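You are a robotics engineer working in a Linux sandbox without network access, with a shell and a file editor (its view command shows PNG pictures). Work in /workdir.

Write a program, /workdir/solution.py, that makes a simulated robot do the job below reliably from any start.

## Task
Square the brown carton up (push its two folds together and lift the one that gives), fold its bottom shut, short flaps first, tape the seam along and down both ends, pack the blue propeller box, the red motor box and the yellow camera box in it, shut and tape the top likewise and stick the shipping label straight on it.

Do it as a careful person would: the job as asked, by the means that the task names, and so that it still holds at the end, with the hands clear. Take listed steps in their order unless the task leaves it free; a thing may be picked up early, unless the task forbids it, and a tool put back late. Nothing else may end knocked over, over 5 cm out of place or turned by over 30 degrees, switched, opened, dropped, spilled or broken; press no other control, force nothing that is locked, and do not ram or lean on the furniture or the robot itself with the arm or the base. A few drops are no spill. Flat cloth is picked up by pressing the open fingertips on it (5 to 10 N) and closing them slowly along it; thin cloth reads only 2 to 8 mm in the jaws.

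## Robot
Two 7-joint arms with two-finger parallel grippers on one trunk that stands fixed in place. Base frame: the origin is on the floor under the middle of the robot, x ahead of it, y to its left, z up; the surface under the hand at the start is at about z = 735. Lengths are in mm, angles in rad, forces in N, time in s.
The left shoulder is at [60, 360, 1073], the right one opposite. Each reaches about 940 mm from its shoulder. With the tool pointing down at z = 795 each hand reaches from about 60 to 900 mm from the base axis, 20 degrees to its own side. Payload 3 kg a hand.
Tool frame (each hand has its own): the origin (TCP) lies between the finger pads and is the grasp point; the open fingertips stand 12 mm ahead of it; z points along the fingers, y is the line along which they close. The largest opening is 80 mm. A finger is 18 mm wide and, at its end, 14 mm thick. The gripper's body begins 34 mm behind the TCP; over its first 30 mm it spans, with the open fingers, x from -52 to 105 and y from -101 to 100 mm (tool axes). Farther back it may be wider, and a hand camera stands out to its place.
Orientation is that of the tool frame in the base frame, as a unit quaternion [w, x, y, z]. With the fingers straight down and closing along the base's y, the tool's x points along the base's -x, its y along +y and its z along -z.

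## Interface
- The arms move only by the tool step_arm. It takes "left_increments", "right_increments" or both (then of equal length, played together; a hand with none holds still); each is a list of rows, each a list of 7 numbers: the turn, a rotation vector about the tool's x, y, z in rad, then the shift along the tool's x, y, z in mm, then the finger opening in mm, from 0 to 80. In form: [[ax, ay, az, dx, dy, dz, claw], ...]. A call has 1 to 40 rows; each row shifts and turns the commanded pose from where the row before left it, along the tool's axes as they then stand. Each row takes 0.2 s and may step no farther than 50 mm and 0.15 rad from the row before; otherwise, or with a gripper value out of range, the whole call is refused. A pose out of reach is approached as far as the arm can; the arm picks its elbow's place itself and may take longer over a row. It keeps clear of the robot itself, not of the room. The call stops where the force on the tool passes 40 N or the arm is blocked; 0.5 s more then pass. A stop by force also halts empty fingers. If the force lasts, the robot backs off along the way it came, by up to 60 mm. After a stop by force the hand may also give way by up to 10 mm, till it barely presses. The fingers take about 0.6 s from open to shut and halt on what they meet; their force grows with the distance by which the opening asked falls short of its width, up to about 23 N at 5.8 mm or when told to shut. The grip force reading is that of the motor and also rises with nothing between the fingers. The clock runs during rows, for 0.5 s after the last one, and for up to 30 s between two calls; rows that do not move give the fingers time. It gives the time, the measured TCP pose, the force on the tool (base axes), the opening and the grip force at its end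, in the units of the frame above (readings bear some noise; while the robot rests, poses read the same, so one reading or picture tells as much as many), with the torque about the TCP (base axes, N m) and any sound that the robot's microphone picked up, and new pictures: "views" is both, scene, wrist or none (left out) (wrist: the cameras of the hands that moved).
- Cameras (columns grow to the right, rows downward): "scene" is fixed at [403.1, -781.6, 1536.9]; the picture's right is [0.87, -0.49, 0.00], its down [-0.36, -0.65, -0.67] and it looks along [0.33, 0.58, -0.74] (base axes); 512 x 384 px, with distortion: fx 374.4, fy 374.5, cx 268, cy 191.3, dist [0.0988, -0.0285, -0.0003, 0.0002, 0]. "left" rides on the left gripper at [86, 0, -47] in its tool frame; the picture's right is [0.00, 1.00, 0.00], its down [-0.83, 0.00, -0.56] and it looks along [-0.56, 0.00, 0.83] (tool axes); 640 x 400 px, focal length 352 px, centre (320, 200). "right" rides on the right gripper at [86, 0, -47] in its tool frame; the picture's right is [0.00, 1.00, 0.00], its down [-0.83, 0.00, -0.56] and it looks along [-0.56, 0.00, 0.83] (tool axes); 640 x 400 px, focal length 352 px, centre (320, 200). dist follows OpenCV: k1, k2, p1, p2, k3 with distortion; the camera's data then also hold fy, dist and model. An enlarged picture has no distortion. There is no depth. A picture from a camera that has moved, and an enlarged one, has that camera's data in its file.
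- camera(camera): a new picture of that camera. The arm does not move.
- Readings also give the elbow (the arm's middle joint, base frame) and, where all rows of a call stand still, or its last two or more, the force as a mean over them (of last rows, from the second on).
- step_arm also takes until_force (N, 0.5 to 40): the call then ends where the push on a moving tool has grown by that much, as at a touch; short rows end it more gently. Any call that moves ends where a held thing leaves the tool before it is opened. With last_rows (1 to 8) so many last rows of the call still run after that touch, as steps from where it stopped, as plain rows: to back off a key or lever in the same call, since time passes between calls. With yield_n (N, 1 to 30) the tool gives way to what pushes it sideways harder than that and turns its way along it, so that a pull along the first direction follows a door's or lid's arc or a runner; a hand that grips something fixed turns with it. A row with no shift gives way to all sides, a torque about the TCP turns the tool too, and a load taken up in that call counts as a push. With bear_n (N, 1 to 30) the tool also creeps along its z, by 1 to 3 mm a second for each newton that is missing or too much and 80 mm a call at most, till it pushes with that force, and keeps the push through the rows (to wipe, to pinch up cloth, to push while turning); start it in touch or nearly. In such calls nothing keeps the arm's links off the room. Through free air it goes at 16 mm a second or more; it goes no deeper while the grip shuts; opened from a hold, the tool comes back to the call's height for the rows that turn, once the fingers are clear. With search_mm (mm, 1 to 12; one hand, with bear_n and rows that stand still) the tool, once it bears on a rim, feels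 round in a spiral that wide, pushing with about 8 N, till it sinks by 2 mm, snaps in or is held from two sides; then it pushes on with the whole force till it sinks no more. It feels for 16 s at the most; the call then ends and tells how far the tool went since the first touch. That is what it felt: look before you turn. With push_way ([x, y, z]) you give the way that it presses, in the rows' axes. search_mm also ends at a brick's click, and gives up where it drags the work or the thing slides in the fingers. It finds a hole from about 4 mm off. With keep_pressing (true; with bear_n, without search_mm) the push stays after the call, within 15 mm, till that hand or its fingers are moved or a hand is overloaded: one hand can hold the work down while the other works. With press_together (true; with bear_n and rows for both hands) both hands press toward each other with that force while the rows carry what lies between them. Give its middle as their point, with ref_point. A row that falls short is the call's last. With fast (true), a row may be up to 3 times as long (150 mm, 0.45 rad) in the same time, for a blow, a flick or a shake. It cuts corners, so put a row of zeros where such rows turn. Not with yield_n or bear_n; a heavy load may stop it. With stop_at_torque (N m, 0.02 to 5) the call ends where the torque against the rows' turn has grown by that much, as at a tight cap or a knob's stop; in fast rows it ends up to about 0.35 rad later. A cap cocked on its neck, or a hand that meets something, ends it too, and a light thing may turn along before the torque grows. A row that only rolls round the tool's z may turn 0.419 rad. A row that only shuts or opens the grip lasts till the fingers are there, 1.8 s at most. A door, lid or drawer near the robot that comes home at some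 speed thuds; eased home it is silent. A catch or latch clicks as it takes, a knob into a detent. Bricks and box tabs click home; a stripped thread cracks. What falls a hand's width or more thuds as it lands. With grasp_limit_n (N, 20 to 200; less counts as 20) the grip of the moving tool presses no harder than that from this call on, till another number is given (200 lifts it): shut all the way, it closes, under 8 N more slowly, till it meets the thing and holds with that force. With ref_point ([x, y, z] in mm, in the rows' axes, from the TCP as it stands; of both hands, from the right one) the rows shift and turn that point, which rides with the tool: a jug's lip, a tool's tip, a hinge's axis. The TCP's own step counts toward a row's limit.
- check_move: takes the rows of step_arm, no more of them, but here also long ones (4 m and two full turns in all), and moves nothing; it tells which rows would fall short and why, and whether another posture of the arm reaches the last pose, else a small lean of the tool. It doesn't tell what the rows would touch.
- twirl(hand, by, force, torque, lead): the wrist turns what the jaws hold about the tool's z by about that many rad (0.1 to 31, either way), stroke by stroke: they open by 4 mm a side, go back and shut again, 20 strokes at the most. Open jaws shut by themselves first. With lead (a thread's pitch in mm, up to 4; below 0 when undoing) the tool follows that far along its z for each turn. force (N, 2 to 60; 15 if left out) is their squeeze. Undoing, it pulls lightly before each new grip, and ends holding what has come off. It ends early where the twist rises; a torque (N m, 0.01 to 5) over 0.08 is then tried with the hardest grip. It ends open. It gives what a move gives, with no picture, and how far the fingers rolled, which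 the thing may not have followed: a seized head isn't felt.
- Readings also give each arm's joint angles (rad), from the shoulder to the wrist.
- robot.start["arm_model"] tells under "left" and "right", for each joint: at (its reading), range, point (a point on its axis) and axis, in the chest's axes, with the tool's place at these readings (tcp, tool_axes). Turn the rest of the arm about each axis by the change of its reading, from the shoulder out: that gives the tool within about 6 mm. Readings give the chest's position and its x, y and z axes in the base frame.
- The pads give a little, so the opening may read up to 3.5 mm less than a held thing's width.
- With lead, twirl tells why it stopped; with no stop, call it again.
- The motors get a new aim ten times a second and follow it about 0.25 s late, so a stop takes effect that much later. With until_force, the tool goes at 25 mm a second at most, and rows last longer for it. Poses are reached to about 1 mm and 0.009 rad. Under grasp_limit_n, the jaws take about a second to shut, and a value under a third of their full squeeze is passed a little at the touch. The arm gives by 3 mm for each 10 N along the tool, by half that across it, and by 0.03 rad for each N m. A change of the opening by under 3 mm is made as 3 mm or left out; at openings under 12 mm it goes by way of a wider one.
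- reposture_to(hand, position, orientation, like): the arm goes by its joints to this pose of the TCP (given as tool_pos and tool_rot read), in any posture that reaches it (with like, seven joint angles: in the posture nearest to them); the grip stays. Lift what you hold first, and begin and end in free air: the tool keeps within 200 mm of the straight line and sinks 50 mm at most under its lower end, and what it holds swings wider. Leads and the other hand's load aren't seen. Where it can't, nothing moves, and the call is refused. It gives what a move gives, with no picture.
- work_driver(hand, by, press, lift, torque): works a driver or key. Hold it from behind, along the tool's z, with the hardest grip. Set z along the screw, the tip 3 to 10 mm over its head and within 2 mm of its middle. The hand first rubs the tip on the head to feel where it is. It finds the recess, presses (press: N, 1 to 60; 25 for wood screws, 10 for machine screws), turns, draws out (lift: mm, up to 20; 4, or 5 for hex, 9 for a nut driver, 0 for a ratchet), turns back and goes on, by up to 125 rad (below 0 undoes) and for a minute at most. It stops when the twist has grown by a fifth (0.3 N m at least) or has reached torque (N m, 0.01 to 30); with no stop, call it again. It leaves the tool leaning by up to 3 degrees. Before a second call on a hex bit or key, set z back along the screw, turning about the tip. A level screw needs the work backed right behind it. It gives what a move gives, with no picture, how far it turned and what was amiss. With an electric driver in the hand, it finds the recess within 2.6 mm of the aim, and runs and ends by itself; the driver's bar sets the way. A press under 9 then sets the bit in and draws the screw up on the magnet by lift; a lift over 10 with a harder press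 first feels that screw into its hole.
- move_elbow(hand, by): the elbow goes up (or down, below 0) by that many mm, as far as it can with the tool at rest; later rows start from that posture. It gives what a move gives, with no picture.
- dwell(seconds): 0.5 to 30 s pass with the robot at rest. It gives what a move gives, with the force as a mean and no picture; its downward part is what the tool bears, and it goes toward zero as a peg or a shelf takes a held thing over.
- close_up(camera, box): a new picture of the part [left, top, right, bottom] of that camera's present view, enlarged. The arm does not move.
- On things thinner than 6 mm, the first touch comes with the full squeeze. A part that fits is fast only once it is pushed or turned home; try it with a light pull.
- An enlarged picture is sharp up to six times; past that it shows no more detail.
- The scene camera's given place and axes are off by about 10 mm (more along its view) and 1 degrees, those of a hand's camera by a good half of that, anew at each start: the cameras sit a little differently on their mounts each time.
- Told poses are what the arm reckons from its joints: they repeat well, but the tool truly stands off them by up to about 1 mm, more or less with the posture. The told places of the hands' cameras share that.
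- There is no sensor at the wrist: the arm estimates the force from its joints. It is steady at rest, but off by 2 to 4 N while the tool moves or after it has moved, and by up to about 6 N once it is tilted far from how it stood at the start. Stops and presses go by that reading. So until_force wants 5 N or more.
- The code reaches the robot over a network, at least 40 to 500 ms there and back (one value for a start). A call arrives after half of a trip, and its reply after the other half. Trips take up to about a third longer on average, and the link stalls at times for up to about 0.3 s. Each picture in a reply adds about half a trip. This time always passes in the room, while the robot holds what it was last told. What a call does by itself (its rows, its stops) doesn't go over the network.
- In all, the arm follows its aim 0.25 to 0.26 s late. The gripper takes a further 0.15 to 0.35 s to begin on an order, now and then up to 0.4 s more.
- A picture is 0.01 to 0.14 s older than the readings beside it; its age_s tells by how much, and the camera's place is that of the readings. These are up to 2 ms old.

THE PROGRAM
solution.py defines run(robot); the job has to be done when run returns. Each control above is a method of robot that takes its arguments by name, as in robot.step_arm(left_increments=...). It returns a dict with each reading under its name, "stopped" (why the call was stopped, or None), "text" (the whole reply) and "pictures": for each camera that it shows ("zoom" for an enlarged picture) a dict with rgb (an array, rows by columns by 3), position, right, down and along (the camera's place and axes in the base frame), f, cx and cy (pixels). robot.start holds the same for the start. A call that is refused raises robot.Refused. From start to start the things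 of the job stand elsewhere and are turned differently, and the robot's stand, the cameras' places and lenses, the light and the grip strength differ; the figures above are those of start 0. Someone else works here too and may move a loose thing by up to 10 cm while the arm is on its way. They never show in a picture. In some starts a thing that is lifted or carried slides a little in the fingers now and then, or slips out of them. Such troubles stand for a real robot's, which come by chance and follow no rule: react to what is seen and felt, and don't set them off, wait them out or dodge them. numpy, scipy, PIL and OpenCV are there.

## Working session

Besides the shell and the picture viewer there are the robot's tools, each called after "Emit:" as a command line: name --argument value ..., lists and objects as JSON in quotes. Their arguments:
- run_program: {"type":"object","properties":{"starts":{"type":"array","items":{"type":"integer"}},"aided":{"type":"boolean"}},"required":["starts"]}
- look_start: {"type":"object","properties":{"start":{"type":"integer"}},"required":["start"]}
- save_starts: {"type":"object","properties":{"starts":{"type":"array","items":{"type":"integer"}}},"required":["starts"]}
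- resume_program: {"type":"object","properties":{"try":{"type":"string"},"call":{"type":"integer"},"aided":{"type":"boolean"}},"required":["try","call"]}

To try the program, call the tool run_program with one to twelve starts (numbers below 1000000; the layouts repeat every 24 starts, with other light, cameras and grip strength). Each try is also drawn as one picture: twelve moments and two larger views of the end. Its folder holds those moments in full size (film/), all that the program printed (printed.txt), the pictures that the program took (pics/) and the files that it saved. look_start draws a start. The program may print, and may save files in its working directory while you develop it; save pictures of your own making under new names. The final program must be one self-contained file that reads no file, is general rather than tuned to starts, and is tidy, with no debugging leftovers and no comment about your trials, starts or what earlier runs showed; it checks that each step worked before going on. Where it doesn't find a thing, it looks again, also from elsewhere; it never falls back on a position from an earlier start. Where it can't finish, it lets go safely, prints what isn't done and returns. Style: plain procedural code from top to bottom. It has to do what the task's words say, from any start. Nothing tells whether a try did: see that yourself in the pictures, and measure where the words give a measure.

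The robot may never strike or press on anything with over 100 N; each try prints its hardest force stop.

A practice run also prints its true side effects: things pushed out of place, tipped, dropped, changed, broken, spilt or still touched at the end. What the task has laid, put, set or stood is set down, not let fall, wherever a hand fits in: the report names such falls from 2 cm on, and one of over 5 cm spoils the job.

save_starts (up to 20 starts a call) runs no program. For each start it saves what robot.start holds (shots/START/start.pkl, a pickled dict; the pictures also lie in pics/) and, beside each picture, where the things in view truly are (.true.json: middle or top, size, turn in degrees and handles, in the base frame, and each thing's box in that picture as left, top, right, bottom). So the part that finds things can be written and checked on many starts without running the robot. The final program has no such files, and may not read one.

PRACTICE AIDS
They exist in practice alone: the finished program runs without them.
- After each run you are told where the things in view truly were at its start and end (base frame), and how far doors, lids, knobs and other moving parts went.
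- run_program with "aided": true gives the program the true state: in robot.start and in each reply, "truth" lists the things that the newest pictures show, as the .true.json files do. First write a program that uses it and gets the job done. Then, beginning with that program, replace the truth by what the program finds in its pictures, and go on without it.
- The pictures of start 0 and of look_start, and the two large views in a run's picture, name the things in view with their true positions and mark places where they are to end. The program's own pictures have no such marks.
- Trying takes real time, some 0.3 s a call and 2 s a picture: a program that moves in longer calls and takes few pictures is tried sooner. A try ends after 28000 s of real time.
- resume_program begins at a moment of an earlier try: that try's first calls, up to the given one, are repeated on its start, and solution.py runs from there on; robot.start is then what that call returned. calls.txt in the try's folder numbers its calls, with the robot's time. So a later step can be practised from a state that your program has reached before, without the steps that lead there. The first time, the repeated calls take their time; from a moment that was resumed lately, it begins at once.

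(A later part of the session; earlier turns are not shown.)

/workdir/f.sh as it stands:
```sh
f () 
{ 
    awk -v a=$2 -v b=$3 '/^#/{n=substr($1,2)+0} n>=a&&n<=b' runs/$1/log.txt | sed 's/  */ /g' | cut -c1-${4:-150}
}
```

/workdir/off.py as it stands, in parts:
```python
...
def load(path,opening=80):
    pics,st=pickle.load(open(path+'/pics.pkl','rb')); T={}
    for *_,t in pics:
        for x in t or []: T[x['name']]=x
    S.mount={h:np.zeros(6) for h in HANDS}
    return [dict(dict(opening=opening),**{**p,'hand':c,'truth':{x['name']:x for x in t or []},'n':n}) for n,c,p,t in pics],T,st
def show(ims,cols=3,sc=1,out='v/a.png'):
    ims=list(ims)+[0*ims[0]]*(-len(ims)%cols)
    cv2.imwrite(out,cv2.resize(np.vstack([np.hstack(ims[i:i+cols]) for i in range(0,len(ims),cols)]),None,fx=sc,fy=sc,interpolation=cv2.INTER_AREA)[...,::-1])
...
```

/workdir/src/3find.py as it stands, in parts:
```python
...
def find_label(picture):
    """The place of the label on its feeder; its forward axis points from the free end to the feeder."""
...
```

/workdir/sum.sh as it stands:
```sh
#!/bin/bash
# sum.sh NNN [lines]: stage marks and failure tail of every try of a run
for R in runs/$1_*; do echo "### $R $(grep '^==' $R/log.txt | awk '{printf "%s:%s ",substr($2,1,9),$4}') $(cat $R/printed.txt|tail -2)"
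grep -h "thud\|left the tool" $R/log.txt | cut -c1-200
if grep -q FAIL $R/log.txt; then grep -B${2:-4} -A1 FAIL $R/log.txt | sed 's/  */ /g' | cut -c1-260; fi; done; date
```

Emit:
run_program --starts '[40,41,42,43,44,45,46,47,48,49,50,51]' --aided true

```text
start 40: the program ran to its end; ended at 902 s after 368 calls; force stops 0; side effects: none; picture: runs/102_start40/film.png
truly, at the start (base frame, mm): brown carton middle [706.0, -152.0, 737.0], turned -94.0 degrees; blue propeller box middle [648.0, 326.0, 750.0], turned -60.0 degrees; brown carton inside top [661.0, -149.0, 823.0], turned -94.0 degrees; red motor box middle [661.0, 101.0, 752.0], turned -20.0 degrees; yellow camera box middle [586.0, 23.0, 752.0], turned 173.0 degrees; shipping label middle [834.0, 176.0, 810.0], turned -93.0 degrees; brown carton back bottom flap middle [600.0, -314.0, 747.0], turned to 0.0 degrees (shut 90.0, open 0.0); brown carton back wall middle [693.0, -321.0, 747.0], turned to 178.0 degrees (shut 90.0, open 0.0); brown carton front bottom flap middle [612.0, -145.0, 737.0], turned to 0.0 degrees (shut 90.0, open 0.0); brown carton left bottom flap middle [619.0, -110.0, 744.0], turned to 0.0 degrees (shut 90.0, open 0.0); brown carton left wall middle [708.0, -117.0, 744.0], turned to 2.0 degrees (shut 90.0, open 0.0); brown carton back top flap middle [787.0, -328.0, 747.0], turned to 0.0 degrees (shut 90.0, open 0.0); brown carton front top flap middle [799.0, -159.0, 737.0], turned to 0.0 degrees (shut 90.0, open 0.0); brown carton left top flap middle [798.0, -123.0, 744.0], turned to 0.0 degrees (shut 90.0, open 0.0); label feeder middle [860.0, 175.0, 772.0], turned -93.0 degrees
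truly, at the end (base frame, mm): brown carton middle [661.0, -213.0, 787.0], turned -165.0 degrees; shipping label middle [622.0, -85.0, 840.0], turned -75.0 degrees; red tape gun middle [768.0, -536.0, 764.0], turned -16.0 degrees
truly, parts that move: brown carton back bottom flap turns from 90 (shut) to 0 (open) degrees: 0 at the start, -2.8 to 90.3 on the way, 90 at the end; brown carton back wall turns from 90 (shut) to 0 (open) degrees: 178 at the start, 88.4 to 178 on the way, 92.3 at the end; brown carton front bottom flap turns from 90 (shut) to 0 (open) degrees: 0 at the start, 0 to 90.3 on the way, 90 at the end; brown carton left bottom flap turns from 90 (shut) to 0 (open) degrees: 0 at the start, 0 to 170.5 on the way, 89.7 at the end; brown carton left wall turns from 90 (shut) to 0 (open) degrees: 2 at the start, 2 to 91.6 on the way, 87.7 at the end; brown carton back top flap turns from 90 (shut) to 0 (open) degrees: 0 at the start, -95.2 to 90.4 on the way, 90.3 at the end; brown carton front top flap turns from 90 (shut) to 0 (open) degrees: 0 at the start, -96.5 to 90.3 on the way, 90.2 at the end; brown carton left top flap turns from 90 (shut) to 0 (open) degrees: 0 at the start, 0 to 162.5 on the way, 90.7 at the end

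start 41: the program ran to its end; ended at 355 s after 148 calls; force stops 1, the hardest at 40 N; side effects: none; picture: runs/102_start41/film.png
truly, at the start (base frame, mm): brown carton middle [748.0, -165.0, 737.0], turned -95.0 degrees; blue propeller box middle [729.0, 311.0, 750.0], turned 167.0 degrees; brown carton inside top [704.0, -161.0, 823.0], turned -95.0 degrees; red motor box middle [659.0, 141.0, 752.0], turned 101.0 degrees; yellow camera box middle [725.0, 28.0, 752.0], turned 15.0 degrees; shipping label middle [857.0, 89.0, 810.0], turned -90.0 degrees; brown carton front bottom flap middle [655.0, -157.0, 737.0], turned to 0.0 degrees (shut 90.0, open 0.0); brown carton left bottom flap middle [662.0, -122.0, 744.0], turned to 0.0 degrees (shut 90.0, open 0.0); brown carton back bottom flap middle [639.0, -326.0, 747.0], turned to 0.0 degrees (shut 90.0, open 0.0); brown carton right bottom flap middle [640.0, -361.0, 740.0], turned to -0.0 degrees (shut 90.0, open 0.0); brown carton left wall middle [752.0, -131.0, 744.0], turned to 2.0 degrees (shut 90.0, open 0.0); brown carton back wall middle [733.0, -335.0, 747.0], turned to 178.0 degrees (shut 90.0, open 0.0); brown carton right wall middle [729.0, -370.0, 740.0], turned to 2.0 degrees (shut 90.0, open 0.0); brown carton left top flap middle [841.0, -139.0, 744.0], turned to 0.0 degrees (shut 90.0, open 0.0); brown carton front top flap middle [842.0, -174.0, 737.0], turned to 0.0 degrees (shut 90.0, open 0.0); brown carton back top flap middle [826.0, -343.0, 747.0], turned to 0.0 degrees (shut 90.0, open 0.0)
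truly, at the end (base frame, mm): brown carton middle [676.0, -206.0, 871.0], turned 9.0 degrees; blue propeller box middle [729.0, 311.0, 750.0], turned 167.0 degrees; brown carton inside top [664.0, -120.0, 916.0], turned 9.0 degrees; red motor box middle [659.0, 143.0, 752.0], turned 101.0 degrees; yellow camera box middle [744.0, 216.0, 752.0], turned 0.0 degrees; shipping label middle [857.0, 89.0, 810.0], turned -90.0 degrees; brown carton front bottom flap middle [670.0, -163.0, 922.0], turned to 90.2 degrees (shut 90.0, open 0.0); brown carton left bottom flap middle [589.0, -133.0, 918.0], turned to 90.0 degrees (shut 90.0, open 0.0); brown carton left wall middle [546.0, -138.0, 871.0], turned to 87.7 degrees (shut 90.0, open 0.0)
truly, parts that move: brown carton front bottom flap turns from 90 (shut) to 0 (open) degrees: 0 at the start, 0 to 90.3 on the way, 90.2 at the end; brown carton left bottom flap turns from 90 (shut) to 0 (open) degrees: 0 at the start, 0 to 166 on the way, 90 at the end; brown carton back bottom flap turns from 90 (shut) to 0 (open) degrees: 0 at the start, -2.7 to 90.3 on the way, 90.3 at the end; brown carton right bottom flap turns from 90 (shut) to 0 (open) degrees: -0 at the start, -0 to 172 on the way, 90.1 at the end; brown carton left wall turns from 90 (shut) to 0 (open) degrees: 2 at the start, 2 to 91.3 on the way, 87.7 at the end; brown carton back wall turns from 90 (shut) to 0 (open) degrees: 178 at the start, 88.7 to 178 on the way, 92.3 at the end; brown carton right wall turns from 90 (shut) to 0 (open) degrees: 2 at the start, 2 to 91.3 on the way, 87.7 at the end; brown carton left top flap turns from 90 (shut) to 0 (open) degrees: 0 at the start, 0 to 0 on the way, 0 at the end

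start 42: the program ran to its end; ended at 1080 s after 389 calls; force stops 0; side effects: none; picture: runs/102_start42/film.png
truly, at the start (base frame, mm): brown carton middle [624.0, -235.0, 737.0], turned -91.0 degrees; blue propeller box middle [755.0, -64.0, 750.0], turned 5.0 degrees; brown carton inside top [579.0, -235.0, 823.0], turned -91.0 degrees; red motor box middle [724.0, 120.0, 752.0], turned 85.0 degrees; yellow camera box middle [632.0, 44.0, 752.0], turned -6.0 degrees; shipping label middle [836.0, 65.0, 810.0], turned -76.0 degrees; brown carton back bottom flap middle [528.0, -404.0, 747.0], turned to 0.0 degrees (shut 90.0, open 0.0); brown carton back wall middle [622.0, -405.0, 747.0], turned to 178.0 degrees (shut 90.0, open 0.0); brown carton right bottom flap middle [531.0, -439.0, 740.0], turned to -0.0 degrees (shut 90.0, open 0.0); brown carton right wall middle [621.0, -441.0, 740.0], turned to 2.0 degrees (shut 90.0, open 0.0); brown carton front bottom flap middle [530.0, -234.0, 737.0], turned to 0.0 degrees (shut 90.0, open 0.0); brown carton back top flap middle [715.0, -407.0, 747.0], turned to 0.0 degrees (shut 90.0, open 0.0); brown carton left bottom flap middle [534.0, -199.0, 744.0], turned to 0.0 degrees (shut 90.0, open 0.0); brown carton left wall middle [624.0, -200.0, 744.0], turned to 2.0 degrees (shut 90.0, open 0.0); brown carton right top flap middle [711.0, -442.0, 740.0], turned to -0.0 degrees (shut 90.0, open 0.0); brown carton front top flap middle [718.0, -237.0, 737.0], turned to 0.0 degrees (shut 90.0, open 0.0)
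truly, at the end (base frame, mm): brown carton middle [652.0, -240.0, 787.0], turned -172.0 degrees; shipping label middle [626.0, -112.0, 840.0], turned -82.0 degrees; brown carton front top flap middle [646.0, -198.0, 838.0], turned to 90.4 degrees (shut 90.0, open 0.0); brown carton right top flap middle [558.0, -165.0, 832.0], turned to 93.1 degrees (shut 90.0, open 0.0)
truly, parts that move: brown carton back bottom flap turns from 90 (shut) to 0 (open) degrees: 0 at the start, -2.8 to 90.3 on the way, 90 at the end; brown carton back wall turns from 90 (shut) to 0 (open) degrees: 178 at the start, 85.2 to 178 on the way, 92.3 at the end; brown carton right bottom flap turns from 90 (shut) to 0 (open) degrees: -0 at the start, -0 to 172 on the way, 89.8 at the end; brown carton right wall turns from 90 (shut) to 0 (open) degrees: 2 at the start, 2 to 94.8 on the way, 87.7 at the end; brown carton front bottom flap turns from 90 (shut) to 0 (open) degrees: 0 at the start, 0 to 90.3 on the way, 90 at the end; brown carton back top flap turns from 90 (shut) to 0 (open) degrees: 0 at the start, -96.2 to 90.4 on the way, 90.3 at the end; brown carton left bottom flap turns from 90 (shut) to 0 (open) degrees: 0 at the start, 0 to 167.1 on the way, 89.8 at the end; brown carton left wall turns from 90 (shut) to 0 (open) degrees: 2 at the start, 2 to 94.8 on the way, 87.7 at the end

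start 43: the program ran to its end; ended at 883 s after 361 calls; force stops 0; side effects: none; picture: runs/102_start43/film.png
truly, at the start (base frame, mm): brown carton middle [684.0, -137.0, 737.0], turned -121.0 degrees; blue propeller box middle [490.0, 69.0, 750.0], turned 89.0 degrees; brown carton inside top [646.0, -114.0, 823.0], turned -121.0 degrees; red motor box middle [598.0, 295.0, 752.0], turned -165.0 degrees; yellow camera box middle [572.0, 103.0, 752.0], turned -160.0 degrees; shipping label middle [752.0, 120.0, 810.0], turned -97.0 degrees; brown carton back bottom flap middle [515.0, -233.0, 747.0], turned to 0.0 degrees (shut 90.0, open 0.0); brown carton back wall middle [596.0, -282.0, 747.0], turned to 178.0 degrees (shut 90.0, open 0.0); brown carton front bottom flap middle [604.0, -88.0, 737.0], turned to 0.0 degrees (shut 90.0, open 0.0); brown carton left bottom flap middle [625.0, -60.0, 744.0], turned to 0.0 degrees (shut 90.0, open 0.0); brown carton left wall middle [702.0, -107.0, 744.0], turned to 2.0 degrees (shut 90.0, open 0.0); brown carton back top flap middle [676.0, -331.0, 747.0], turned to 0.0 degrees (shut 90.0, open 0.0); label feeder middle [778.0, 117.0, 772.0], turned -97.0 degrees; brown carton front top flap middle [764.0, -186.0, 737.0], turned to 0.0 degrees (shut 90.0, open 0.0); brown carton left top flap middle [779.0, -154.0, 744.0], turned to 0.0 degrees (shut 90.0, open 0.0); red tape gun middle [670.0, -484.0, 764.0], turned 8.0 degrees
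truly, at the end (base frame, mm): brown carton middle [634.0, -196.0, 787.0], turned -158.0 degrees; shipping label middle [590.0, -70.0, 840.0], turned -68.0 degrees; red tape gun middle [672.0, -483.0, 764.0], turned 8.0 degrees
truly, parts that move: brown carton back bottom flap turns from 90 (shut) to 0 (open) degrees: 0 at the start, -2.8 to 90.3 on the way, 90 at the end; brown carton back wall turns from 90 (shut) to 0 (open) degrees: 178 at the start, 87.3 to 178 on the way, 92.3 at the end; brown carton front bottom flap turns from 90 (shut) to 0 (open) degrees: 0 at the start, 0 to 90.3 on the way, 90 at the end; brown carton left bottom flap turns from 90 (shut) to 0 (open) degrees: 0 at the start, 0 to 170.9 on the way, 89.7 at the end; brown carton left wall turns from 90 (shut) to 0 (open) degrees: 2 at the start, 2 to 92.7 on the way, 87.7 at the end; brown carton back top flap turns from 90 (shut) to 0 (open) degrees: 0 at the start, -95.2 to 90.4 on the way, 90.3 at the end; brown carton front top flap turns from 90 (shut) to 0 (open) degrees: 0 at the start, -96.4 to 90.4 on the way, 90.3 at the end; brown carton left top flap turns from 90 (shut) to 0 (open) degrees: 0 at the start, 0 to 161.9 on the way, 92.5 at the end

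start 44: the program ran to its end; ended at 859 s after 345 calls; force stops 1, the hardest at 40 N; side effects: none; picture: runs/102_start44/film.png
truly, at the start (base frame, mm): brown carton middle [589.0, -142.0, 737.0], turned -81.0 degrees; blue propeller box middle [582.0, 205.0, 750.0], turned 156.0 degrees; brown carton inside top [545.0, -149.0, 823.0], turned -81.0 degrees; red motor box middle [574.0, 67.0, 752.0], turned 17.0 degrees; yellow camera box middle [587.0, 319.0, 752.0], turned 66.0 degrees; shipping label middle [814.0, 70.0, 810.0], turned -107.0 degrees; brown carton front bottom flap middle [496.0, -156.0, 737.0], turned to 0.0 degrees (shut 90.0, open 0.0); brown carton back bottom flap middle [521.0, -324.0, 747.0], turned to 0.0 degrees (shut 90.0, open 0.0); brown carton left bottom flap middle [494.0, -121.0, 744.0], turned to 0.0 degrees (shut 90.0, open 0.0); brown carton right bottom flap middle [530.0, -358.0, 740.0], turned to -0.0 degrees (shut 90.0, open 0.0); brown carton back wall middle [614.0, -310.0, 747.0], turned to 178.0 degrees (shut 90.0, open 0.0); brown carton left wall middle [583.0, -107.0, 744.0], turned to 2.0 degrees (shut 90.0, open 0.0); brown carton right wall middle [619.0, -345.0, 740.0], turned to 2.0 degrees (shut 90.0, open 0.0); brown carton front top flap middle [681.0, -128.0, 737.0], turned to 0.0 degrees (shut 90.0, open 0.0); brown carton left top flap middle [672.0, -94.0, 744.0], turned to 0.0 degrees (shut 90.0, open 0.0); brown carton back top flap middle [707.0, -296.0, 747.0], turned to 0.0 degrees (shut 90.0, open 0.0)
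truly, at the end (base frame, mm): brown carton middle [639.0, -200.0, 787.0], turned -155.0 degrees; shipping label middle [584.0, -82.0, 840.0], turned -66.0 degrees; red tape gun middle [713.0, -519.0, 764.0], turned -12.0 degrees; brown carton right top flap middle [528.0, -154.0, 832.0], turned to 93.2 degrees (shut 90.0, open 0.0)
truly, parts that move: brown carton front bottom flap turns from 90 (shut) to 0 (open) degrees: 0 at the start, 0 to 90.3 on the way, 90 at the end; brown carton back bottom flap turns from 90 (shut) to 0 (open) degrees: 0 at the start, -2.9 to 90.3 on the way, 90 at the end; brown carton left bottom flap turns from 90 (shut) to 0 (open) degrees: 0 at the start, 0 to 171.1 on the way, 89.7 at the end; brown carton right bottom flap turns from 90 (shut) to 0 (open) degrees: -0 at the start, -0 to 169.9 on the way, 89.7 at the end; brown carton back wall turns from 90 (shut) to 0 (open) degrees: 178 at the start, 86.8 to 178 on the way, 92.3 at the end; brown carton left wall turns from 90 (shut) to 0 (open) degrees: 2 at the start, 2 to 93.2 on the way, 87.7 at the end; brown carton right wall turns from 90 (shut) to 0 (open) degrees: 2 at the start, 2 to 93.2 on the way, 87.7 at the end; brown carton front top flap turns from 90 (shut) to 0 (open) degrees: 0 at the start, -96.9 to 90.3 on the way, 90.3 at the end

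start 45: the program ran to its end; ended at 484 s after 189 calls; force stops 0; side effects: none; picture: runs/102_start45/film.png
truly, at the start (base frame, mm): brown carton middle [655.0, -220.0, 737.0], turned -90.0 degrees; blue propeller box middle [566.0, 212.0, 750.0], turned -164.0 degrees; brown carton inside top [610.0, -220.0, 823.0], turned -90.0 degrees; red motor box middle [514.0, 53.0, 752.0], turned -21.0 degrees; yellow camera box middle [568.0, -56.0, 752.0], turned 165.0 degrees; shipping label middle [755.0, 35.0, 810.0], turned -90.0 degrees; brown carton back bottom flap middle [561.0, -390.0, 747.0], turned to 0.0 degrees (shut 90.0, open 0.0); brown carton back wall middle [655.0, -390.0, 747.0], turned to 178.0 degrees (shut 90.0, open 0.0); brown carton front bottom flap middle [561.0, -220.0, 737.0], turned to 0.0 degrees (shut 90.0, open 0.0); brown carton left bottom flap middle [565.0, -185.0, 744.0], turned to 0.0 degrees (shut 90.0, open 0.0); brown carton left wall middle [655.0, -185.0, 744.0], turned to 2.0 degrees (shut 90.0, open 0.0); label feeder middle [781.0, 35.0, 772.0], turned -90.0 degrees; brown carton back top flap middle [749.0, -390.0, 747.0], turned to 0.0 degrees (shut 90.0, open 0.0); brown carton front top flap middle [749.0, -220.0, 737.0], turned to 0.0 degrees (shut 90.0, open 0.0); brown carton left top flap middle [745.0, -185.0, 744.0], turned to 0.0 degrees (shut 90.0, open 0.0); red tape gun middle [669.0, -638.0, 764.0], turned 5.0 degrees
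truly, at the end (base frame, mm): brown carton middle [547.0, -198.0, 787.0], turned 156.0 degrees; blue propeller box middle [559.0, 121.0, 750.0], turned -164.0 degrees; red motor box middle [720.0, 270.0, 752.0], turned -90.0 degrees; yellow camera box middle [538.0, 299.0, 752.0], turned -180.0 degrees; shipping label middle [755.0, 35.0, 810.0], turned -90.0 degrees; brown carton front top flap middle [534.0, -227.0, 867.0], turned to -48.4 degrees (shut 90.0, open 0.0); red tape gun middle [671.0, -638.0, 764.0], turned 5.0 degrees; brown carton right top flap middle [467.0, -68.0, 877.0], turned to -0.0 degrees (shut 90.0, open 0.0); brown carton back top flap middle [624.0, -7.0, 867.0], turned to -48.2 degrees (shut 90.0, open 0.0); brown carton left top flap middle [690.0, -166.0, 877.0], turned to 0.0 degrees (shut 90.0, open 0.0)
truly, parts that move: brown carton back bottom flap turns from 90 (shut) to 0 (open) degrees: 0 at the start, -2.8 to 90.3 on the way, 90.1 at the end; brown carton back wall turns from 90 (shut) to 0 (open) degrees: 178 at the start, 87.4 to 178 on the way, 92.3 at the end; brown carton front bottom flap turns from 90 (shut) to 0 (open) degrees: 0 at the start, 0 to 90.3 on the way, 90.2 at the end; brown carton left bottom flap turns from 90 (shut) to 0 (open) degrees: 0 at the start, 0 to 171.7 on the way, 89.9 at the end; brown carton left wall turns from 90 (shut) to 0 (open) degrees: 2 at the start, 2 to 92.6 on the way, 87.7 at the end; brown carton back top flap turns from 90 (shut) to 0 (open) degrees: 0 at the start, -96.1 to 1.2 on the way, -48.2 at the end; brown carton front top flap turns from 90 (shut) to 0 (open) degrees: 0 at the start, -96.5 to 3.3 on the way, -48.4 at the end; brown carton left top flap turns from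 90 (shut) to 0 (open) degrees: 0 at the start, 0 to 0 on the way, 0 at the end

start 46: the program ran to its end; ended at 890 s after 371 calls; force stops 0; side effects: none; picture: runs/102_start46/film.png
truly, at the start (base frame, mm): brown carton middle [705.0, -220.0, 737.0], turned -90.0 degrees; blue propeller box middle [623.0, 155.0, 750.0], turned 154.0 degrees; brown carton inside top [660.0, -220.0, 823.0], turned -90.0 degrees; red motor box middle [572.0, -21.0, 752.0], turned 67.0 degrees; yellow camera box middle [694.0, -42.0, 752.0], turned 152.0 degrees; shipping label middle [805.0, 35.0, 810.0], turned -90.0 degrees; brown carton back bottom flap middle [611.0, -390.0, 747.0], turned to 0.0 degrees (shut 90.0, open 0.0); brown carton right bottom flap middle [615.0, -425.0, 740.0], turned to -0.0 degrees (shut 90.0, open 0.0); brown carton front bottom flap middle [611.0, -220.0, 737.0], turned to 0.0 degrees (shut 90.0, open 0.0); brown carton back wall middle [705.0, -390.0, 747.0], turned to 178.0 degrees (shut 90.0, open 0.0); brown carton left bottom flap middle [615.0, -185.0, 744.0], turned to 0.0 degrees (shut 90.0, open 0.0); brown carton right wall middle [705.0, -425.0, 740.0], turned to 2.0 degrees (shut 90.0, open 0.0); brown carton left wall middle [705.0, -185.0, 744.0], turned to 2.0 degrees (shut 90.0, open 0.0); brown carton back top flap middle [799.0, -390.0, 747.0], turned to 0.0 degrees (shut 90.0, open 0.0); brown carton front top flap middle [799.0, -220.0, 737.0], turned to 0.0 degrees (shut 90.0, open 0.0); brown carton left top flap middle [795.0, -185.0, 744.0], turned to 0.0 degrees (shut 90.0, open 0.0)
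truly, at the end (base frame, mm): brown carton middle [655.0, -250.0, 787.0], turned -165.0 degrees; shipping label middle [619.0, -125.0, 840.0], turned -74.0 degrees; red tape gun middle [718.0, -640.0, 764.0], turned 5.0 degrees; brown carton front top flap middle [644.0, -209.0, 838.0], turned to 90.2 degrees (shut 90.0, open 0.0); brown carton right top flap middle [553.0, -186.0, 832.0], turned to 93.4 degrees (shut 90.0, open 0.0); brown carton right wall middle [512.0, -199.0, 787.0], turned to 87.7 degrees (shut 90.0, open 0.0)
truly, parts that move: brown carton back bottom flap turns from 90 (shut) to 0 (open) degrees: 0 at the start, -2.9 to 90.3 on the way, 90 at the end; brown carton right bottom flap turns from 90 (shut) to 0 (open) degrees: -0 at the start, -0 to 172 on the way, 89.7 at the end; brown carton front bottom flap turns from 90 (shut) to 0 (open) degrees: 0 at the start, 0 to 90.3 on the way, 90 at the end; brown carton back wall turns from 90 (shut) to 0 (open) degrees: 178 at the start, 86.9 to 178 on the way, 92.3 at the end; brown carton left bottom flap turns from 90 (shut) to 0 (open) degrees: 0 at the start, 0 to 168.3 on the way, 89.7 at the end; brown carton right wall turns from 90 (shut) to 0 (open) degrees: 2 at the start, 2 to 93.1 on the way, 87.7 at the end; brown carton left wall turns from 90 (shut) to 0 (open) degrees: 2 at the start, 2 to 93.1 on the way, 87.7 at the end; brown carton back top flap turns from 90 (shut) to 0 (open) degrees: 0 at the start, -95.2 to 90.4 on the way, 90.3 at the end

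start 47: the program ran to its end; ended at 988 s after 380 calls; force stops 0; side effects: none; picture: runs/102_start47/film.png
truly, at the start (base frame, mm): brown carton middle [618.0, -203.0, 737.0], turned -72.0 degrees; blue propeller box middle [586.0, 126.0, 750.0], turned -121.0 degrees; brown carton inside top [576.0, -217.0, 823.0], turned -72.0 degrees; red motor box middle [646.0, 248.0, 752.0], turned -165.0 degrees; yellow camera box middle [632.0, -15.0, 752.0], turned -123.0 degrees; shipping label middle [824.0, 45.0, 810.0], turned -87.0 degrees; brown carton back bottom flap middle [580.0, -394.0, 747.0], turned to 0.0 degrees (shut 90.0, open 0.0); brown carton back wall middle [670.0, -365.0, 747.0], turned to 178.0 degrees (shut 90.0, open 0.0); brown carton front bottom flap middle [529.0, -232.0, 737.0], turned to 0.0 degrees (shut 90.0, open 0.0); brown carton left bottom flap middle [522.0, -197.0, 744.0], turned to 0.0 degrees (shut 90.0, open 0.0); brown carton left wall middle [608.0, -170.0, 744.0], turned to 2.0 degrees (shut 90.0, open 0.0); brown carton back top flap middle [759.0, -337.0, 747.0], turned to 0.0 degrees (shut 90.0, open 0.0); label feeder middle [850.0, 46.0, 772.0], turned -87.0 degrees; brown carton front top flap middle [708.0, -175.0, 737.0], turned to 0.0 degrees (shut 90.0, open 0.0); brown carton left top flap middle [693.0, -143.0, 744.0], turned to 0.0 degrees (shut 90.0, open 0.0)
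truly, at the end (base frame, mm): brown carton middle [658.0, -222.0, 787.0], turned -168.0 degrees; shipping label middle [624.0, -95.0, 840.0], turned -77.0 degrees; red tape gun middle [710.0, -630.0, 764.0], turned -22.0 degrees; brown carton front top flap middle [648.0, -180.0, 838.0], turned to 90.3 degrees (shut 90.0, open 0.0); brown carton right top flap middle [559.0, -154.0, 832.0], turned to 93.3 degrees (shut 90.0, open 0.0)
truly, parts that move: brown carton back bottom flap turns from 90 (shut) to 0 (open) degrees: 0 at the start, -2.7 to 90.3 on the way, 90 at the end; brown carton back wall turns from 90 (shut) to 0 (open) degrees: 178 at the start, 87.7 to 178 on the way, 92.3 at the end; brown carton front bottom flap turns from 90 (shut) to 0 (open) degrees: 0 at the start, 0 to 90.3 on the way, 90 at the end; brown carton left bottom flap turns from 90 (shut) to 0 (open) degrees: 0 at the start, 0 to 170.5 on the way, 89.7 at the end; brown carton left wall turns from 90 (shut) to 0 (open) degrees: 2 at the start, 2 to 92.3 on the way, 87.7 at the end; brown carton back top flap turns from 90 (shut) to 0 (open) degrees: 0 at the start, -96 to 90.4 on the way, 90.3 at the end; brown carton front top flap turns from 90 (shut) to 0 (open) degrees: 0 at the start, -95.4 to 90.4 on the way, 90.3 at the end; brown carton left top flap turns from 90 (shut) to 0 (open) degrees: 0 at the start, 0 to 162.3 on the way, 93.1 at the end

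start 48: the program ran to its end; ended at 1145 s after 482 calls; force stops 0; side effects: none; picture: runs/102_start48/film.png
truly, at the start (base frame, mm): brown carton middle [684.0, -241.0, 737.0], turned -96.0 degrees; blue propeller box middle [612.0, -20.0, 750.0], turned -173.0 degrees; brown carton inside top [639.0, -237.0, 823.0], turned -96.0 degrees; red motor box middle [739.0, -19.0, 752.0], turned -115.0 degrees; yellow camera box middle [750.0, 112.0, 752.0], turned -165.0 degrees; shipping label middle [878.0, 0.0, 810.0], turned -126.0 degrees; brown carton front bottom flap middle [590.0, -232.0, 737.0], turned to 0.0 degrees (shut 90.0, open 0.0); brown carton left bottom flap middle [598.0, -197.0, 744.0], turned to 0.0 degrees (shut 90.0, open 0.0); brown carton back bottom flap middle [573.0, -401.0, 747.0], turned to 0.0 degrees (shut 90.0, open 0.0); brown carton right bottom flap middle [574.0, -436.0, 740.0], turned to -0.0 degrees (shut 90.0, open 0.0); brown carton left wall middle [687.0, -206.0, 744.0], turned to 2.0 degrees (shut 90.0, open 0.0); brown carton back wall middle [667.0, -410.0, 747.0], turned to 178.0 degrees (shut 90.0, open 0.0); brown carton right wall middle [663.0, -446.0, 740.0], turned to 2.0 degrees (shut 90.0, open 0.0); brown carton left top flap middle [777.0, -215.0, 744.0], turned to 0.0 degrees (shut 90.0, open 0.0); brown carton front top flap middle [777.0, -251.0, 737.0], turned to 0.0 degrees (shut 90.0, open 0.0); brown carton back top flap middle [760.0, -420.0, 747.0], turned to 0.0 degrees (shut 90.0, open 0.0)
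truly, at the end (base frame, mm): brown carton middle [660.0, -219.0, 787.0], turned -166.0 degrees; shipping label middle [620.0, -93.0, 840.0], turned -76.0 degrees; brown carton front top flap middle [649.0, -177.0, 838.0], turned to 90.3 degrees (shut 90.0, open 0.0); brown carton right top flap middle [559.0, -153.0, 832.0], turned to 92.6 degrees (shut 90.0, open 0.0)
truly, parts that move: brown carton front bottom flap turns from 90 (shut) to 0 (open) degrees: 0 at the start, 0 to 90.3 on the way, 90 at the end; brown carton left bottom flap turns from 90 (shut) to 0 (open) degrees: 0 at the start, 0 to 171.3 on the way, 89.7 at the end; brown carton back bottom flap turns from 90 (shut) to 0 (open) degrees: 0 at the start, -2.8 to 90.3 on the way, 90 at the end; brown carton right bottom flap turns from 90 (shut) to 0 (open) degrees: -0 at the start, -0 to 171.4 on the way, 89.7 at the end; brown carton left wall turns from 90 (shut) to 0 (open) degrees: 2 at the start, 2 to 92 on the way, 87.7 at the end; brown carton back wall turns from 90 (shut) to 0 (open) degrees: 178 at the start, 88 to 178 on the way, 92.3 at the end; brown carton right wall turns from 90 (shut) to 0 (open) degrees: 2 at the start, 2 to 92 on the way, 87.7 at the end; brown carton left top flap turns from 90 (shut) to 0 (open) degrees: 0 at the start, 0 to 163.4 on the way, 92.3 at the end

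start 49: the program ran to its end; ended at 911 s after 378 calls; force stops 0; side effects: none; picture: runs/102_start49/film.png
truly, at the start (base frame, mm): brown carton middle [757.0, -221.0, 737.0], turned -87.0 degrees; blue propeller box middle [660.0, 210.0, 750.0], turned -57.0 degrees; brown carton inside top [712.0, -223.0, 823.0], turned -87.0 degrees; red motor box middle [752.0, 32.0, 752.0], turned -54.0 degrees; yellow camera box middle [621.0, -5.0, 752.0], turned -22.0 degrees; shipping label middle [793.0, 194.0, 810.0], turned -119.0 degrees; brown carton back bottom flap middle [671.0, -395.0, 747.0], turned to 0.0 degrees (shut 90.0, open 0.0); brown carton back wall middle [764.0, -391.0, 747.0], turned to 178.0 degrees (shut 90.0, open 0.0); brown carton front bottom flap middle [663.0, -225.0, 737.0], turned to 0.0 degrees (shut 90.0, open 0.0); brown carton left bottom flap middle [665.0, -190.0, 744.0], turned to 0.0 degrees (shut 90.0, open 0.0); label feeder middle [815.0, 181.0, 772.0], turned -119.0 degrees; brown carton left wall middle [755.0, -186.0, 744.0], turned to 2.0 degrees (shut 90.0, open 0.0); brown carton back top flap middle [858.0, -387.0, 747.0], turned to 0.0 degrees (shut 90.0, open 0.0); red tape gun middle [777.0, -613.0, 764.0], turned -9.0 degrees; brown carton front top flap middle [850.0, -217.0, 737.0], turned to 0.0 degrees (shut 90.0, open 0.0)
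truly, at the end (base frame, mm): brown carton middle [694.0, -215.0, 787.0], turned -171.0 degrees; shipping label middle [672.0, -87.0, 840.0], turned -80.0 degrees; red tape gun middle [778.0, -614.0, 764.0], turned -9.0 degrees
truly, parts that move: brown carton back bottom flap turns from 90 (shut) to 0 (open) degrees: 0 at the start, -2.8 to 90.3 on the way, 90 at the end; brown carton back wall turns from 90 (shut) to 0 (open) degrees: 178 at the start, 88.4 to 178 on the way, 92.3 at the end; brown carton front bottom flap turns from 90 (shut) to 0 (open) degrees: 0 at the start, 0 to 90.3 on the way, 90 at the end; brown carton left bottom flap turns from 90 (shut) to 0 (open) degrees: 0 at the start, 0 to 171.7 on the way, 89.7 at the end; brown carton left wall turns from 90 (shut) to 0 (open) degrees: 2 at the start, 2 to 91.7 on the way, 87.7 at the end; brown carton back top flap turns from 90 (shut) to 0 (open) degrees: 0 at the start, -94.6 to 90.4 on the way, 90.3 at the end; brown carton front top flap turns from 90 (shut) to 0 (open) degrees: 0 at the start, -96.5 to 90.3 on the way, 90.3 at the end; brown carton right bottom flap turns from 90 (shut) to 0 (open) degrees: -0 at the start, -0 to 168.7 on the way, 89.7 at the end

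start 50: the program ran to its end; ended at 1010 s after 406 calls; force stops 0; side effects: none; picture: runs/102_start50/film.png
truly, at the start (base frame, mm): brown carton middle [644.0, -67.0, 737.0], turned -102.0 degrees; blue propeller box middle [605.0, 216.0, 750.0], turned -162.0 degrees; brown carton inside top [600.0, -58.0, 823.0], turned -102.0 degrees; red motor box middle [745.0, 240.0, 752.0], turned 98.0 degrees; yellow camera box middle [720.0, 127.0, 752.0], turned -100.0 degrees; shipping label middle [827.0, 158.0, 810.0], turned -86.0 degrees; brown carton back wall middle [607.0, -233.0, 747.0], turned to 178.0 degrees (shut 90.0, open 0.0); brown carton back bottom flap middle [516.0, -213.0, 747.0], turned to 0.0 degrees (shut 90.0, open 0.0); brown carton right wall middle [600.0, -268.0, 740.0], turned to 2.0 degrees (shut 90.0, open 0.0); brown carton right bottom flap middle [512.0, -248.0, 740.0], turned to -0.0 degrees (shut 90.0, open 0.0); brown carton front bottom flap middle [552.0, -47.0, 737.0], turned to 0.0 degrees (shut 90.0, open 0.0); brown carton back top flap middle [699.0, -254.0, 747.0], turned to 0.0 degrees (shut 90.0, open 0.0); brown carton left wall middle [651.0, -33.0, 744.0], turned to 2.0 degrees (shut 90.0, open 0.0); brown carton left bottom flap middle [564.0, -14.0, 744.0], turned to 0.0 degrees (shut 90.0, open 0.0); brown carton right top flap middle [687.0, -287.0, 740.0], turned to -0.0 degrees (shut 90.0, open 0.0); brown carton front top flap middle [735.0, -88.0, 737.0], turned to 0.0 degrees (shut 90.0, open 0.0)
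truly, at the end (base frame, mm): brown carton middle [637.0, -199.0, 787.0], turned -158.0 degrees; shipping label middle [866.0, 159.0, 810.0], turned -85.0 degrees; red tape gun middle [698.0, -519.0, 764.0], turned 10.0 degrees
truly, parts that move: brown carton back wall turns from 90 (shut) to 0 (open) degrees: 178 at the start, 88.6 to 178 on the way, 92.3 at the end; brown carton back bottom flap turns from 90 (shut) to 0 (open) degrees: 0 at the start, -2.8 to 90.3 on the way, 90 at the end; brown carton right wall turns from 90 (shut) to 0 (open) degrees: 2 at the start, 2 to 91.4 on the way, 87.7 at the end; brown carton right bottom flap turns from 90 (shut) to 0 (open) degrees: -0 at the start, -0 to 169.3 on the way, 89.7 at the end; brown carton front bottom flap turns from 90 (shut) to 0 (open) degrees: 0 at the start, 0 to 90.3 on the way, 90 at the end; brown carton back top flap turns from 90 (shut) to 0 (open) degrees: 0 at the start, -96.7 to 90.4 on the way, 90.1 at the end; brown carton left wall turns from 90 (shut) to 0 (open) degrees: 2 at the start, 2 to 91.4 on the way, 87.7 at the end; brown carton left bottom flap turns from 90 (shut) to 0 (open) degrees: 0 at the start, 0 to 172 on the way, 89.7 at the end

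start 51: the program ran to its end; ended at 54 s after 24 calls; force stops 0; side effects: none; picture: runs/102_start51/film.png
truly, at the start (base frame, mm): brown carton middle [714.0, -214.0, 737.0], turned -76.0 degrees; blue propeller box middle [715.0, 295.0, 750.0], turned -14.0 degrees; brown carton inside top [671.0, -225.0, 823.0], turned -76.0 degrees; red motor box middle [731.0, 94.0, 752.0], turned -92.0 degrees; yellow camera box middle [832.0, 205.0, 752.0], turned 123.0 degrees; shipping label middle [905.0, 75.0, 810.0], turned -80.0 degrees; brown carton left bottom flap middle [618.0, -203.0, 744.0], turned to 0.0 degrees (shut 90.0, open 0.0); brown carton front bottom flap middle [623.0, -238.0, 737.0], turned to 0.0 degrees (shut 90.0, open 0.0); brown carton back bottom flap middle [666.0, -402.0, 747.0], turned to 0.0 degrees (shut 90.0, open 0.0); brown carton left wall middle [705.0, -180.0, 744.0], turned to 2.0 degrees (shut 90.0, open 0.0); brown carton back wall middle [757.0, -379.0, 747.0], turned to 178.0 degrees (shut 90.0, open 0.0); label feeder middle [930.0, 79.0, 772.0], turned -80.0 degrees
truly, at the end (base frame, mm): blue propeller box middle [715.0, 295.0, 750.0], turned -14.0 degrees; brown carton inside top [671.0, -225.0, 823.0], turned -76.0 degrees; red motor box middle [731.0, 94.0, 752.0], turned -92.0 degrees; yellow camera box middle [921.0, 236.0, 752.0], turned 122.0 degrees; shipping label middle [905.0, 75.0, 810.0], turned -80.0 degrees; label feeder middle [930.0, 79.0, 772.0], turned -80.0 degrees; brown carton back bottom flap middle [666.0, -402.0, 747.0], turned to 0.0 degrees (shut 90.0, open 0.0); brown carton back wall middle [757.0, -379.0, 747.0], turned to 178.0 degrees (shut 90.0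, open 0.0)
truly, parts that move: brown carton left bottom flap turns from 90 (shut) to 0 (open) degrees: 0 at the start, 0 to 0 on the way, 0 at the end; brown carton front bottom flap turns from 90 (shut) to 0 (open) degrees: 0 at the start, 0 to 0 on the way, 0 at the end; brown carton back bottom flap turns from 90 (shut) to 0 (open) degrees: 0 at the start, 0 to 0 on the way, 0 at the end; brown carton left wall turns from 90 (shut) to 0 (open) degrees: 2 at the start, 2 to 2 on the way, 2 at the end; brown carton back wall turns from 90 (shut) to 0 (open) degrees: 178 at the start, 178 to 178 on the way, 178 at the end; brown carton right bottom flap turns from 90 (shut) to 0 (open) degrees: -0 at the start, -0 to -0 on the way, -0 at the end; brown carton back top flap turns from 90 (shut) to 0 (open) degrees: 0 at the start, 0 to 0 on the way, 0 at the end; brown carton front top flap turns from 90 (shut) to 0 (open) degrees: 0 at the start, 0 to 0 on the way, 0 at the end
```

```bash
cd /workdir; ./sum.sh 102 3
```

```text
### runs/102_start40 survey:10 clear_the:37 square_ca:65 fold_bott:101 tape_bott:145 open_top:180 pack_boxe:249 fold_top:285 tape_top:332 stick_lab:366 hands_cle:368  
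#133 l(597,100,1027) e(1,0,-1) F(-2,1,0) g80 r(724,-541,811) e(-1,0,2) F(-1,1,0) g0 stopped in row 19 (right hand): the held thing left the tool; the commanded pose is now the measured one 
#208 l(759,279,985) e(125,380,20) F(0,0,-1) g35 stopped in row 9 (left hand): the held thing left the tool; the commanded pose is now the measured one heard: thud
#263 l(522,-70,813) e(0,0,0) F(0,2,1) g13 r(735,-166,814) e(0,0,1) F(1,-2,0) g14 stopped in row 2 (left hand): the held thing left the tool; the commanded pose is now the measured one 
### runs/102_start41 survey:10 clear_the:29 square_ca:54 fold_bott:88 tape_bott:137  
#141 l(636,87,1080) e(216,-213,-10) F(-1,-3,-1) g80 
#142 l(644,24,1023) e(0,0,0) F(0,-1,-2) g80 r(688,-266,1023) e(-1,1,0) F(0,-1,-2) g80 
#143 l(647,8,858) e(-3,19,4) F(1,-3,2) g80 r(686,-249,860) e(3,-17,6) F(1,0,-4) g80 stopped in row 5 (left hand): the force on the tool passed its limit at 40 N (the readings are from after the stop); the commanded pose is now the measured one 
FAIL Blocked('a hand ran into something') [('open_top', 1683), ('turn_over', 1413), ('through', 1407), ('move', 145)]
 q [ 0.57 0.72 -0.26 1.88 1.96 1.22 -2.54] [ 0.24 0.94 -0.5 1.56 1.5 1.82 -2.52]
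### runs/102_start42 survey:10 clear_the:47 square_ca:76 fold_bott:109 tape_bott:157 open_top:188 pack_boxe:245 fold_top:280 tape_top:327 stick_lab:385 hands_cle:389  
#18 l(725,263,866) e(1,-24,59) F(1,1,-2) g0 stopped in row 6 (left hand): the held thing left the tool; the commanded pose is now the measured one heard: thud
### runs/102_start43 survey:10 clear_the:37 square_ca:65 fold_bott:98 tape_bott:148 open_top:182 pack_boxe:240 fold_top:276 tape_top:323 stick_lab:358 hands_cle:361  
### runs/102_start44 survey:10 clear_the:24 square_ca:50 fold_bott:85 tape_bott:131 open_top:167 pack_boxe:224 fold_top:263 tape_top:311  
#339 r(600,-77,864) e(1,0,0) F(-1,-1,1) g43 
#340 r(600,-78,864) e(1,-1,0) F(1,2,0) g43 
#341 r(571,-91,853) e(1,0,-11) F(0,2,1) g43 stopped in row 10 (right hand): the force on the tool passed its limit at 40 N (the readings are from after the stop); the commanded pose is now the measured one 
FAIL Blocked('a hand ran into something') [('stick_label', 1653), ('press_label', 1637), ('go', 151), ('move', 145)]
 q [-0.18 -0.62 0.31 2.58 0.19 1.16 -0. ] [-0.23 0.55 0.72 2.09 -0.57 0.7 -1.13]
### runs/102_start45 survey:10 clear_the:38 square_ca:63 fold_bott:97 tape_bott:147 open_top:179  
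#181 l(556,209,812) e(0,0,0) F(-1,-1,-2) g60 
#183 l(484,121,976) e(1,1,1) F(0,0,0) g80 
#184 l(484,120,975) e(0,0,0) F(0,0,-1) g80 
FAIL Trouble('the blue box is out of reach') [('pack_boxes', 1512), ('pack', 1490), ('put_aside', 916), ('nudge', 901)]
 q [ 0.28 -0.05 0.24 2.4 0.02 0.79 0.51] [ 1.9 0.3 -2.29 2.24 0.26 1.12 -0.54]
### runs/102_start46 survey:10 clear_the:50 square_ca:76 fold_bott:109 tape_bott:158 open_top:194 pack_boxe:251 fold_top:287 tape_top:333 stick_lab:368 hands_cle:371  
### runs/102_start47 survey:10 clear_the:36 square_ca:62 fold_bott:95 tape_bott:143 open_top:179 pack_boxe:234 fold_top:271 tape_top:321 stick_lab:377 hands_cle:380  
### runs/102_start48 survey:10 clear_the:48 square_ca:76 fold_bott:109 tape_bott:240 open_top:273 pack_boxe:331 fold_top:367 tape_top:444 stick_lab:480 hands_cle:482  
#127 r(790,-683,809) e(1,1,0) F(0,0,1) g0 stopped in row 3 (right hand): the held thing left the tool; the commanded pose is now the measured one 
#157 r(732,-436,932) e(-21,-319,-123) F(-1,-1,2) g0 stopped in row 10 (right hand): the held thing left the tool; the commanded pose is now the measured one 
#176 r(788,-684,800) e(0,-1,35) F(0,-1,1) g0 stopped in row 10 (right hand): the held thing left the tool; the commanded pose is now the measured one 
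#385 r(785,-664,818) e(26,-550,-158) F(-1,1,1) g0 stopped in row 1 (right hand): the held thing left the tool; the commanded pose is now the measured one 
### runs/102_start49 survey:11 clear_the:50 square_ca:77 fold_bott:110 tape_bott:157 open_top:194 pack_boxe:252 fold_top:290 tape_top:339 stick_lab:376 hands_cle:378  
### runs/102_start50 survey:10 clear_the:29 square_ca:55 fold_bott:89 tape_bott:138 open_top:175 pack_boxe:229 fold_top:264 tape_top:313  
#25 l(654,330,807) e(0,0,0) F(1,1,-3) g35 stopped in row 19 (left hand): the held thing left the tool; the commanded pose is now the measured one 
#399 l(419,300,1090) e(-1,0,0) F(0,1,-2) g80 r(669,-287,1083) e(-1,0,1) F(0,-2,-1) g80 
#400 r(671,-287,1082) e(1,0,-1) F(0,-2,-1) g80 
 look q0.76 n1 (600,-119,23) err (-1,0,1)
FAIL Trouble('the label did not come onto the carton') [('stick_label', 1658)]
 q [-0.19 -0.62 0.32 2.58 0.2 1.17 -0.01] [ 0.39 0.27 -0.39 1.7 0.36 1.31 -2.07]
### runs/102_start51 survey:10  
#12 l(831,206,818) e(-1,1,1) F(0,0,-1) g65 
#14 l(896,228,818) e(0,1,1) F(1,0,1) g65 
#16 l(845,237,976) e(0,0,0) F(0,-1,0) g80 
FAIL Trouble('the yellow box is out of reach') [('clear_the_table', 932), ('put_aside', 916), ('nudge', 901)]
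 q [ 0.19 1.04 -0.09 0.7 0.08 1.41 0.13] [ 0.34 -0.24 -0.63 2.24 -0.16 1.11 -0.21]
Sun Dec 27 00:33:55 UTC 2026
```

```bash
cd /workdir; . f.sh; f 102_start50 314 368 120 | grep -v "^ T" | grep -v " r(.*g80 $" | head -48; cat > /tmp/a.py <<'E'
exec(open('/workdir/off.py').read())
P,T,st=load('runs/102_start50')
vars(S).update(st)
Q=[p for p in P if p['n']>313 and p['hand']=='left']
for p in Q: print(p['n'],p['hand'],{k[:6]:(v['centre'],v['yaw'],v['tilt']) for k,v in p['truth'].items() if 'label' in k},find_label(p))
P2,_,_=load('runs/102_start44')
show([p['rgb'] for p in Q][:3]+[P2[-1]['rgb']],2,.8)
E
python3 /tmp/a.py | cut -c1-220
```

```text
#315 l(692,157,1021) e(-1,0,-1) F(3,2,-1) g80 
#316 l(693,158,1023) e(0,1,1) F(1,1,0) g80 
 look q0.79 n1 (597,-116,24) err (-1,1,0)
#321 l(693,158,1023) e(0,1,0) F(1,2,-1) g56 
#322 l(686,148,1021) e(-7,-10,-2) F(2,3,-1) g56 
#323 l(748,153,830) e(-1,1,0) F(0,2,-1) g56 
#324 l(784,156,830) e(-1,1,0) F(2,3,-1) g56 
#325 l(779,155,835) e(-1,1,0) F(2,2,-1) g0 
#326 l(740,152,933) e(-1,1,0) F(2,0,-2) g0 
#327 l(739,152,968) e(-1,0,0) F(2,2,0) g0 
#328 l(752,190,968) e(-2,0,0) F(1,4,-2) g0 
#329 l(753,190,1020) e(-2,0,0) F(0,2,-1) g0 
#330 l(568,-79,1020) e(-186,-268,0) F(2,2,-1) g0 
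#331 r(681,-157,876) e(0,2,1) F(1,0,-2) g0 
#332 r(681,-160,875) e(0,0,0) F(0,0,-1) g0 
#333 r(681,-160,854) e(0,-1,6) F(-3,-2,12) g0 
#334 l(569,-79,930) e(0,0,0) F(0,1,-1) g0 
#335 l(544,-90,867) e(0,-1,0) F(1,1,-3) g0 
#336 l(544,-90,868) e(0,0,1) F(2,2,-2) g24 
#337 l(505,-107,868) e(-1,0,0) F(2,0,-2) g24 
#338 l(571,-78,930) e(0,0,0) F(1,2,0) g43 
#339 l(571,-78,970) e(0,0,0) F(2,2,0) g43 r(705,-215,915) e(0,0,0) F(2,-1,-2) g0 
 look q0.78 n1 (598,-117,23) err (-1,0,0)
#343 l(693,158,1021) e(1,1,-1) F(2,2,-2) g80 
 look q0.76 n1 (598,-117,23) err (-1,0,0)
#349 l(693,158,1022) e(0,1,-1) F(1,2,-1) g56 
#350 l(708,147,1020) e(15,-11,-2) F(2,1,0) g56 
#351 l(773,153,831) e(1,0,0) F(0,1,-1) g56 
#352 l(808,156,830) e(0,1,-1) F(1,2,0) g56 
#353 l(802,155,832) e(-1,0,-3) F(-2,2,-7) g6 
#354 l(764,152,934) e(0,0,1) F(2,3,-2) g0 
#355 l(764,152,968) e(0,0,0) F(2,1,-2) g0 
#356 l(776,195,967) e(0,0,1) F(2,1,-1) g0 
#357 l(776,195,1021) e(-1,0,1) F(1,0,-2) g0 
#358 l(571,-80,1020) e(-205,-275,0) F(0,1,0) g0 
#359 r(680,-162,873) e(-1,0,-1) F(1,-1,0) g0 
#360 r(682,-163,875) e(0,-1,0) F(1,-2,-1) g0 
#361 r(682,-163,854) e(1,-1,6) F(-2,-3,14) g0 
#362 l(570,-80,930) e(-1,0,0) F(2,1,-2) g0 
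#363 l(545,-91,867) e(-1,0,0) F(2,0,-1) g0 
#364 l(544,-91,868) e(-1,0,0) F(2,0,-1) g24 
#365 l(506,-106,867) e(-1,1,0) F(1,1,-1) g24 
#366 l(571,-79,930) e(-2,0,0) F(1,1,-1) g43 
#367 l(572,-79,970) e(0,0,0) F(2,1,-2) g43 r(705,-218,915) e(0,-1,0) F(1,-1,-1) g0 
 look q0.79 n1 (599,-118,23) err (-1,1,0)
317 left {'shippi': ([827.0, 158.0, 810.0], -86.0, 0), 'label ': ([853.0, 160.0, 772.0], -86.0, 0)} [828.02 157.56   3.99]
344 left {'shippi': ([850.0, 160.0, 810.0], -85.0, 0), 'label ': ([853.0, 160.0, 772.0], -86.0, 0)} [851.13 159.34   4.92]
372 left {'shippi': ([858.0, 160.0, 810.0], -85.0, 0), 'label ': ([861.0, 160.0, 772.0], -86.0, 0)} [859.76 159.64   4.88]
```

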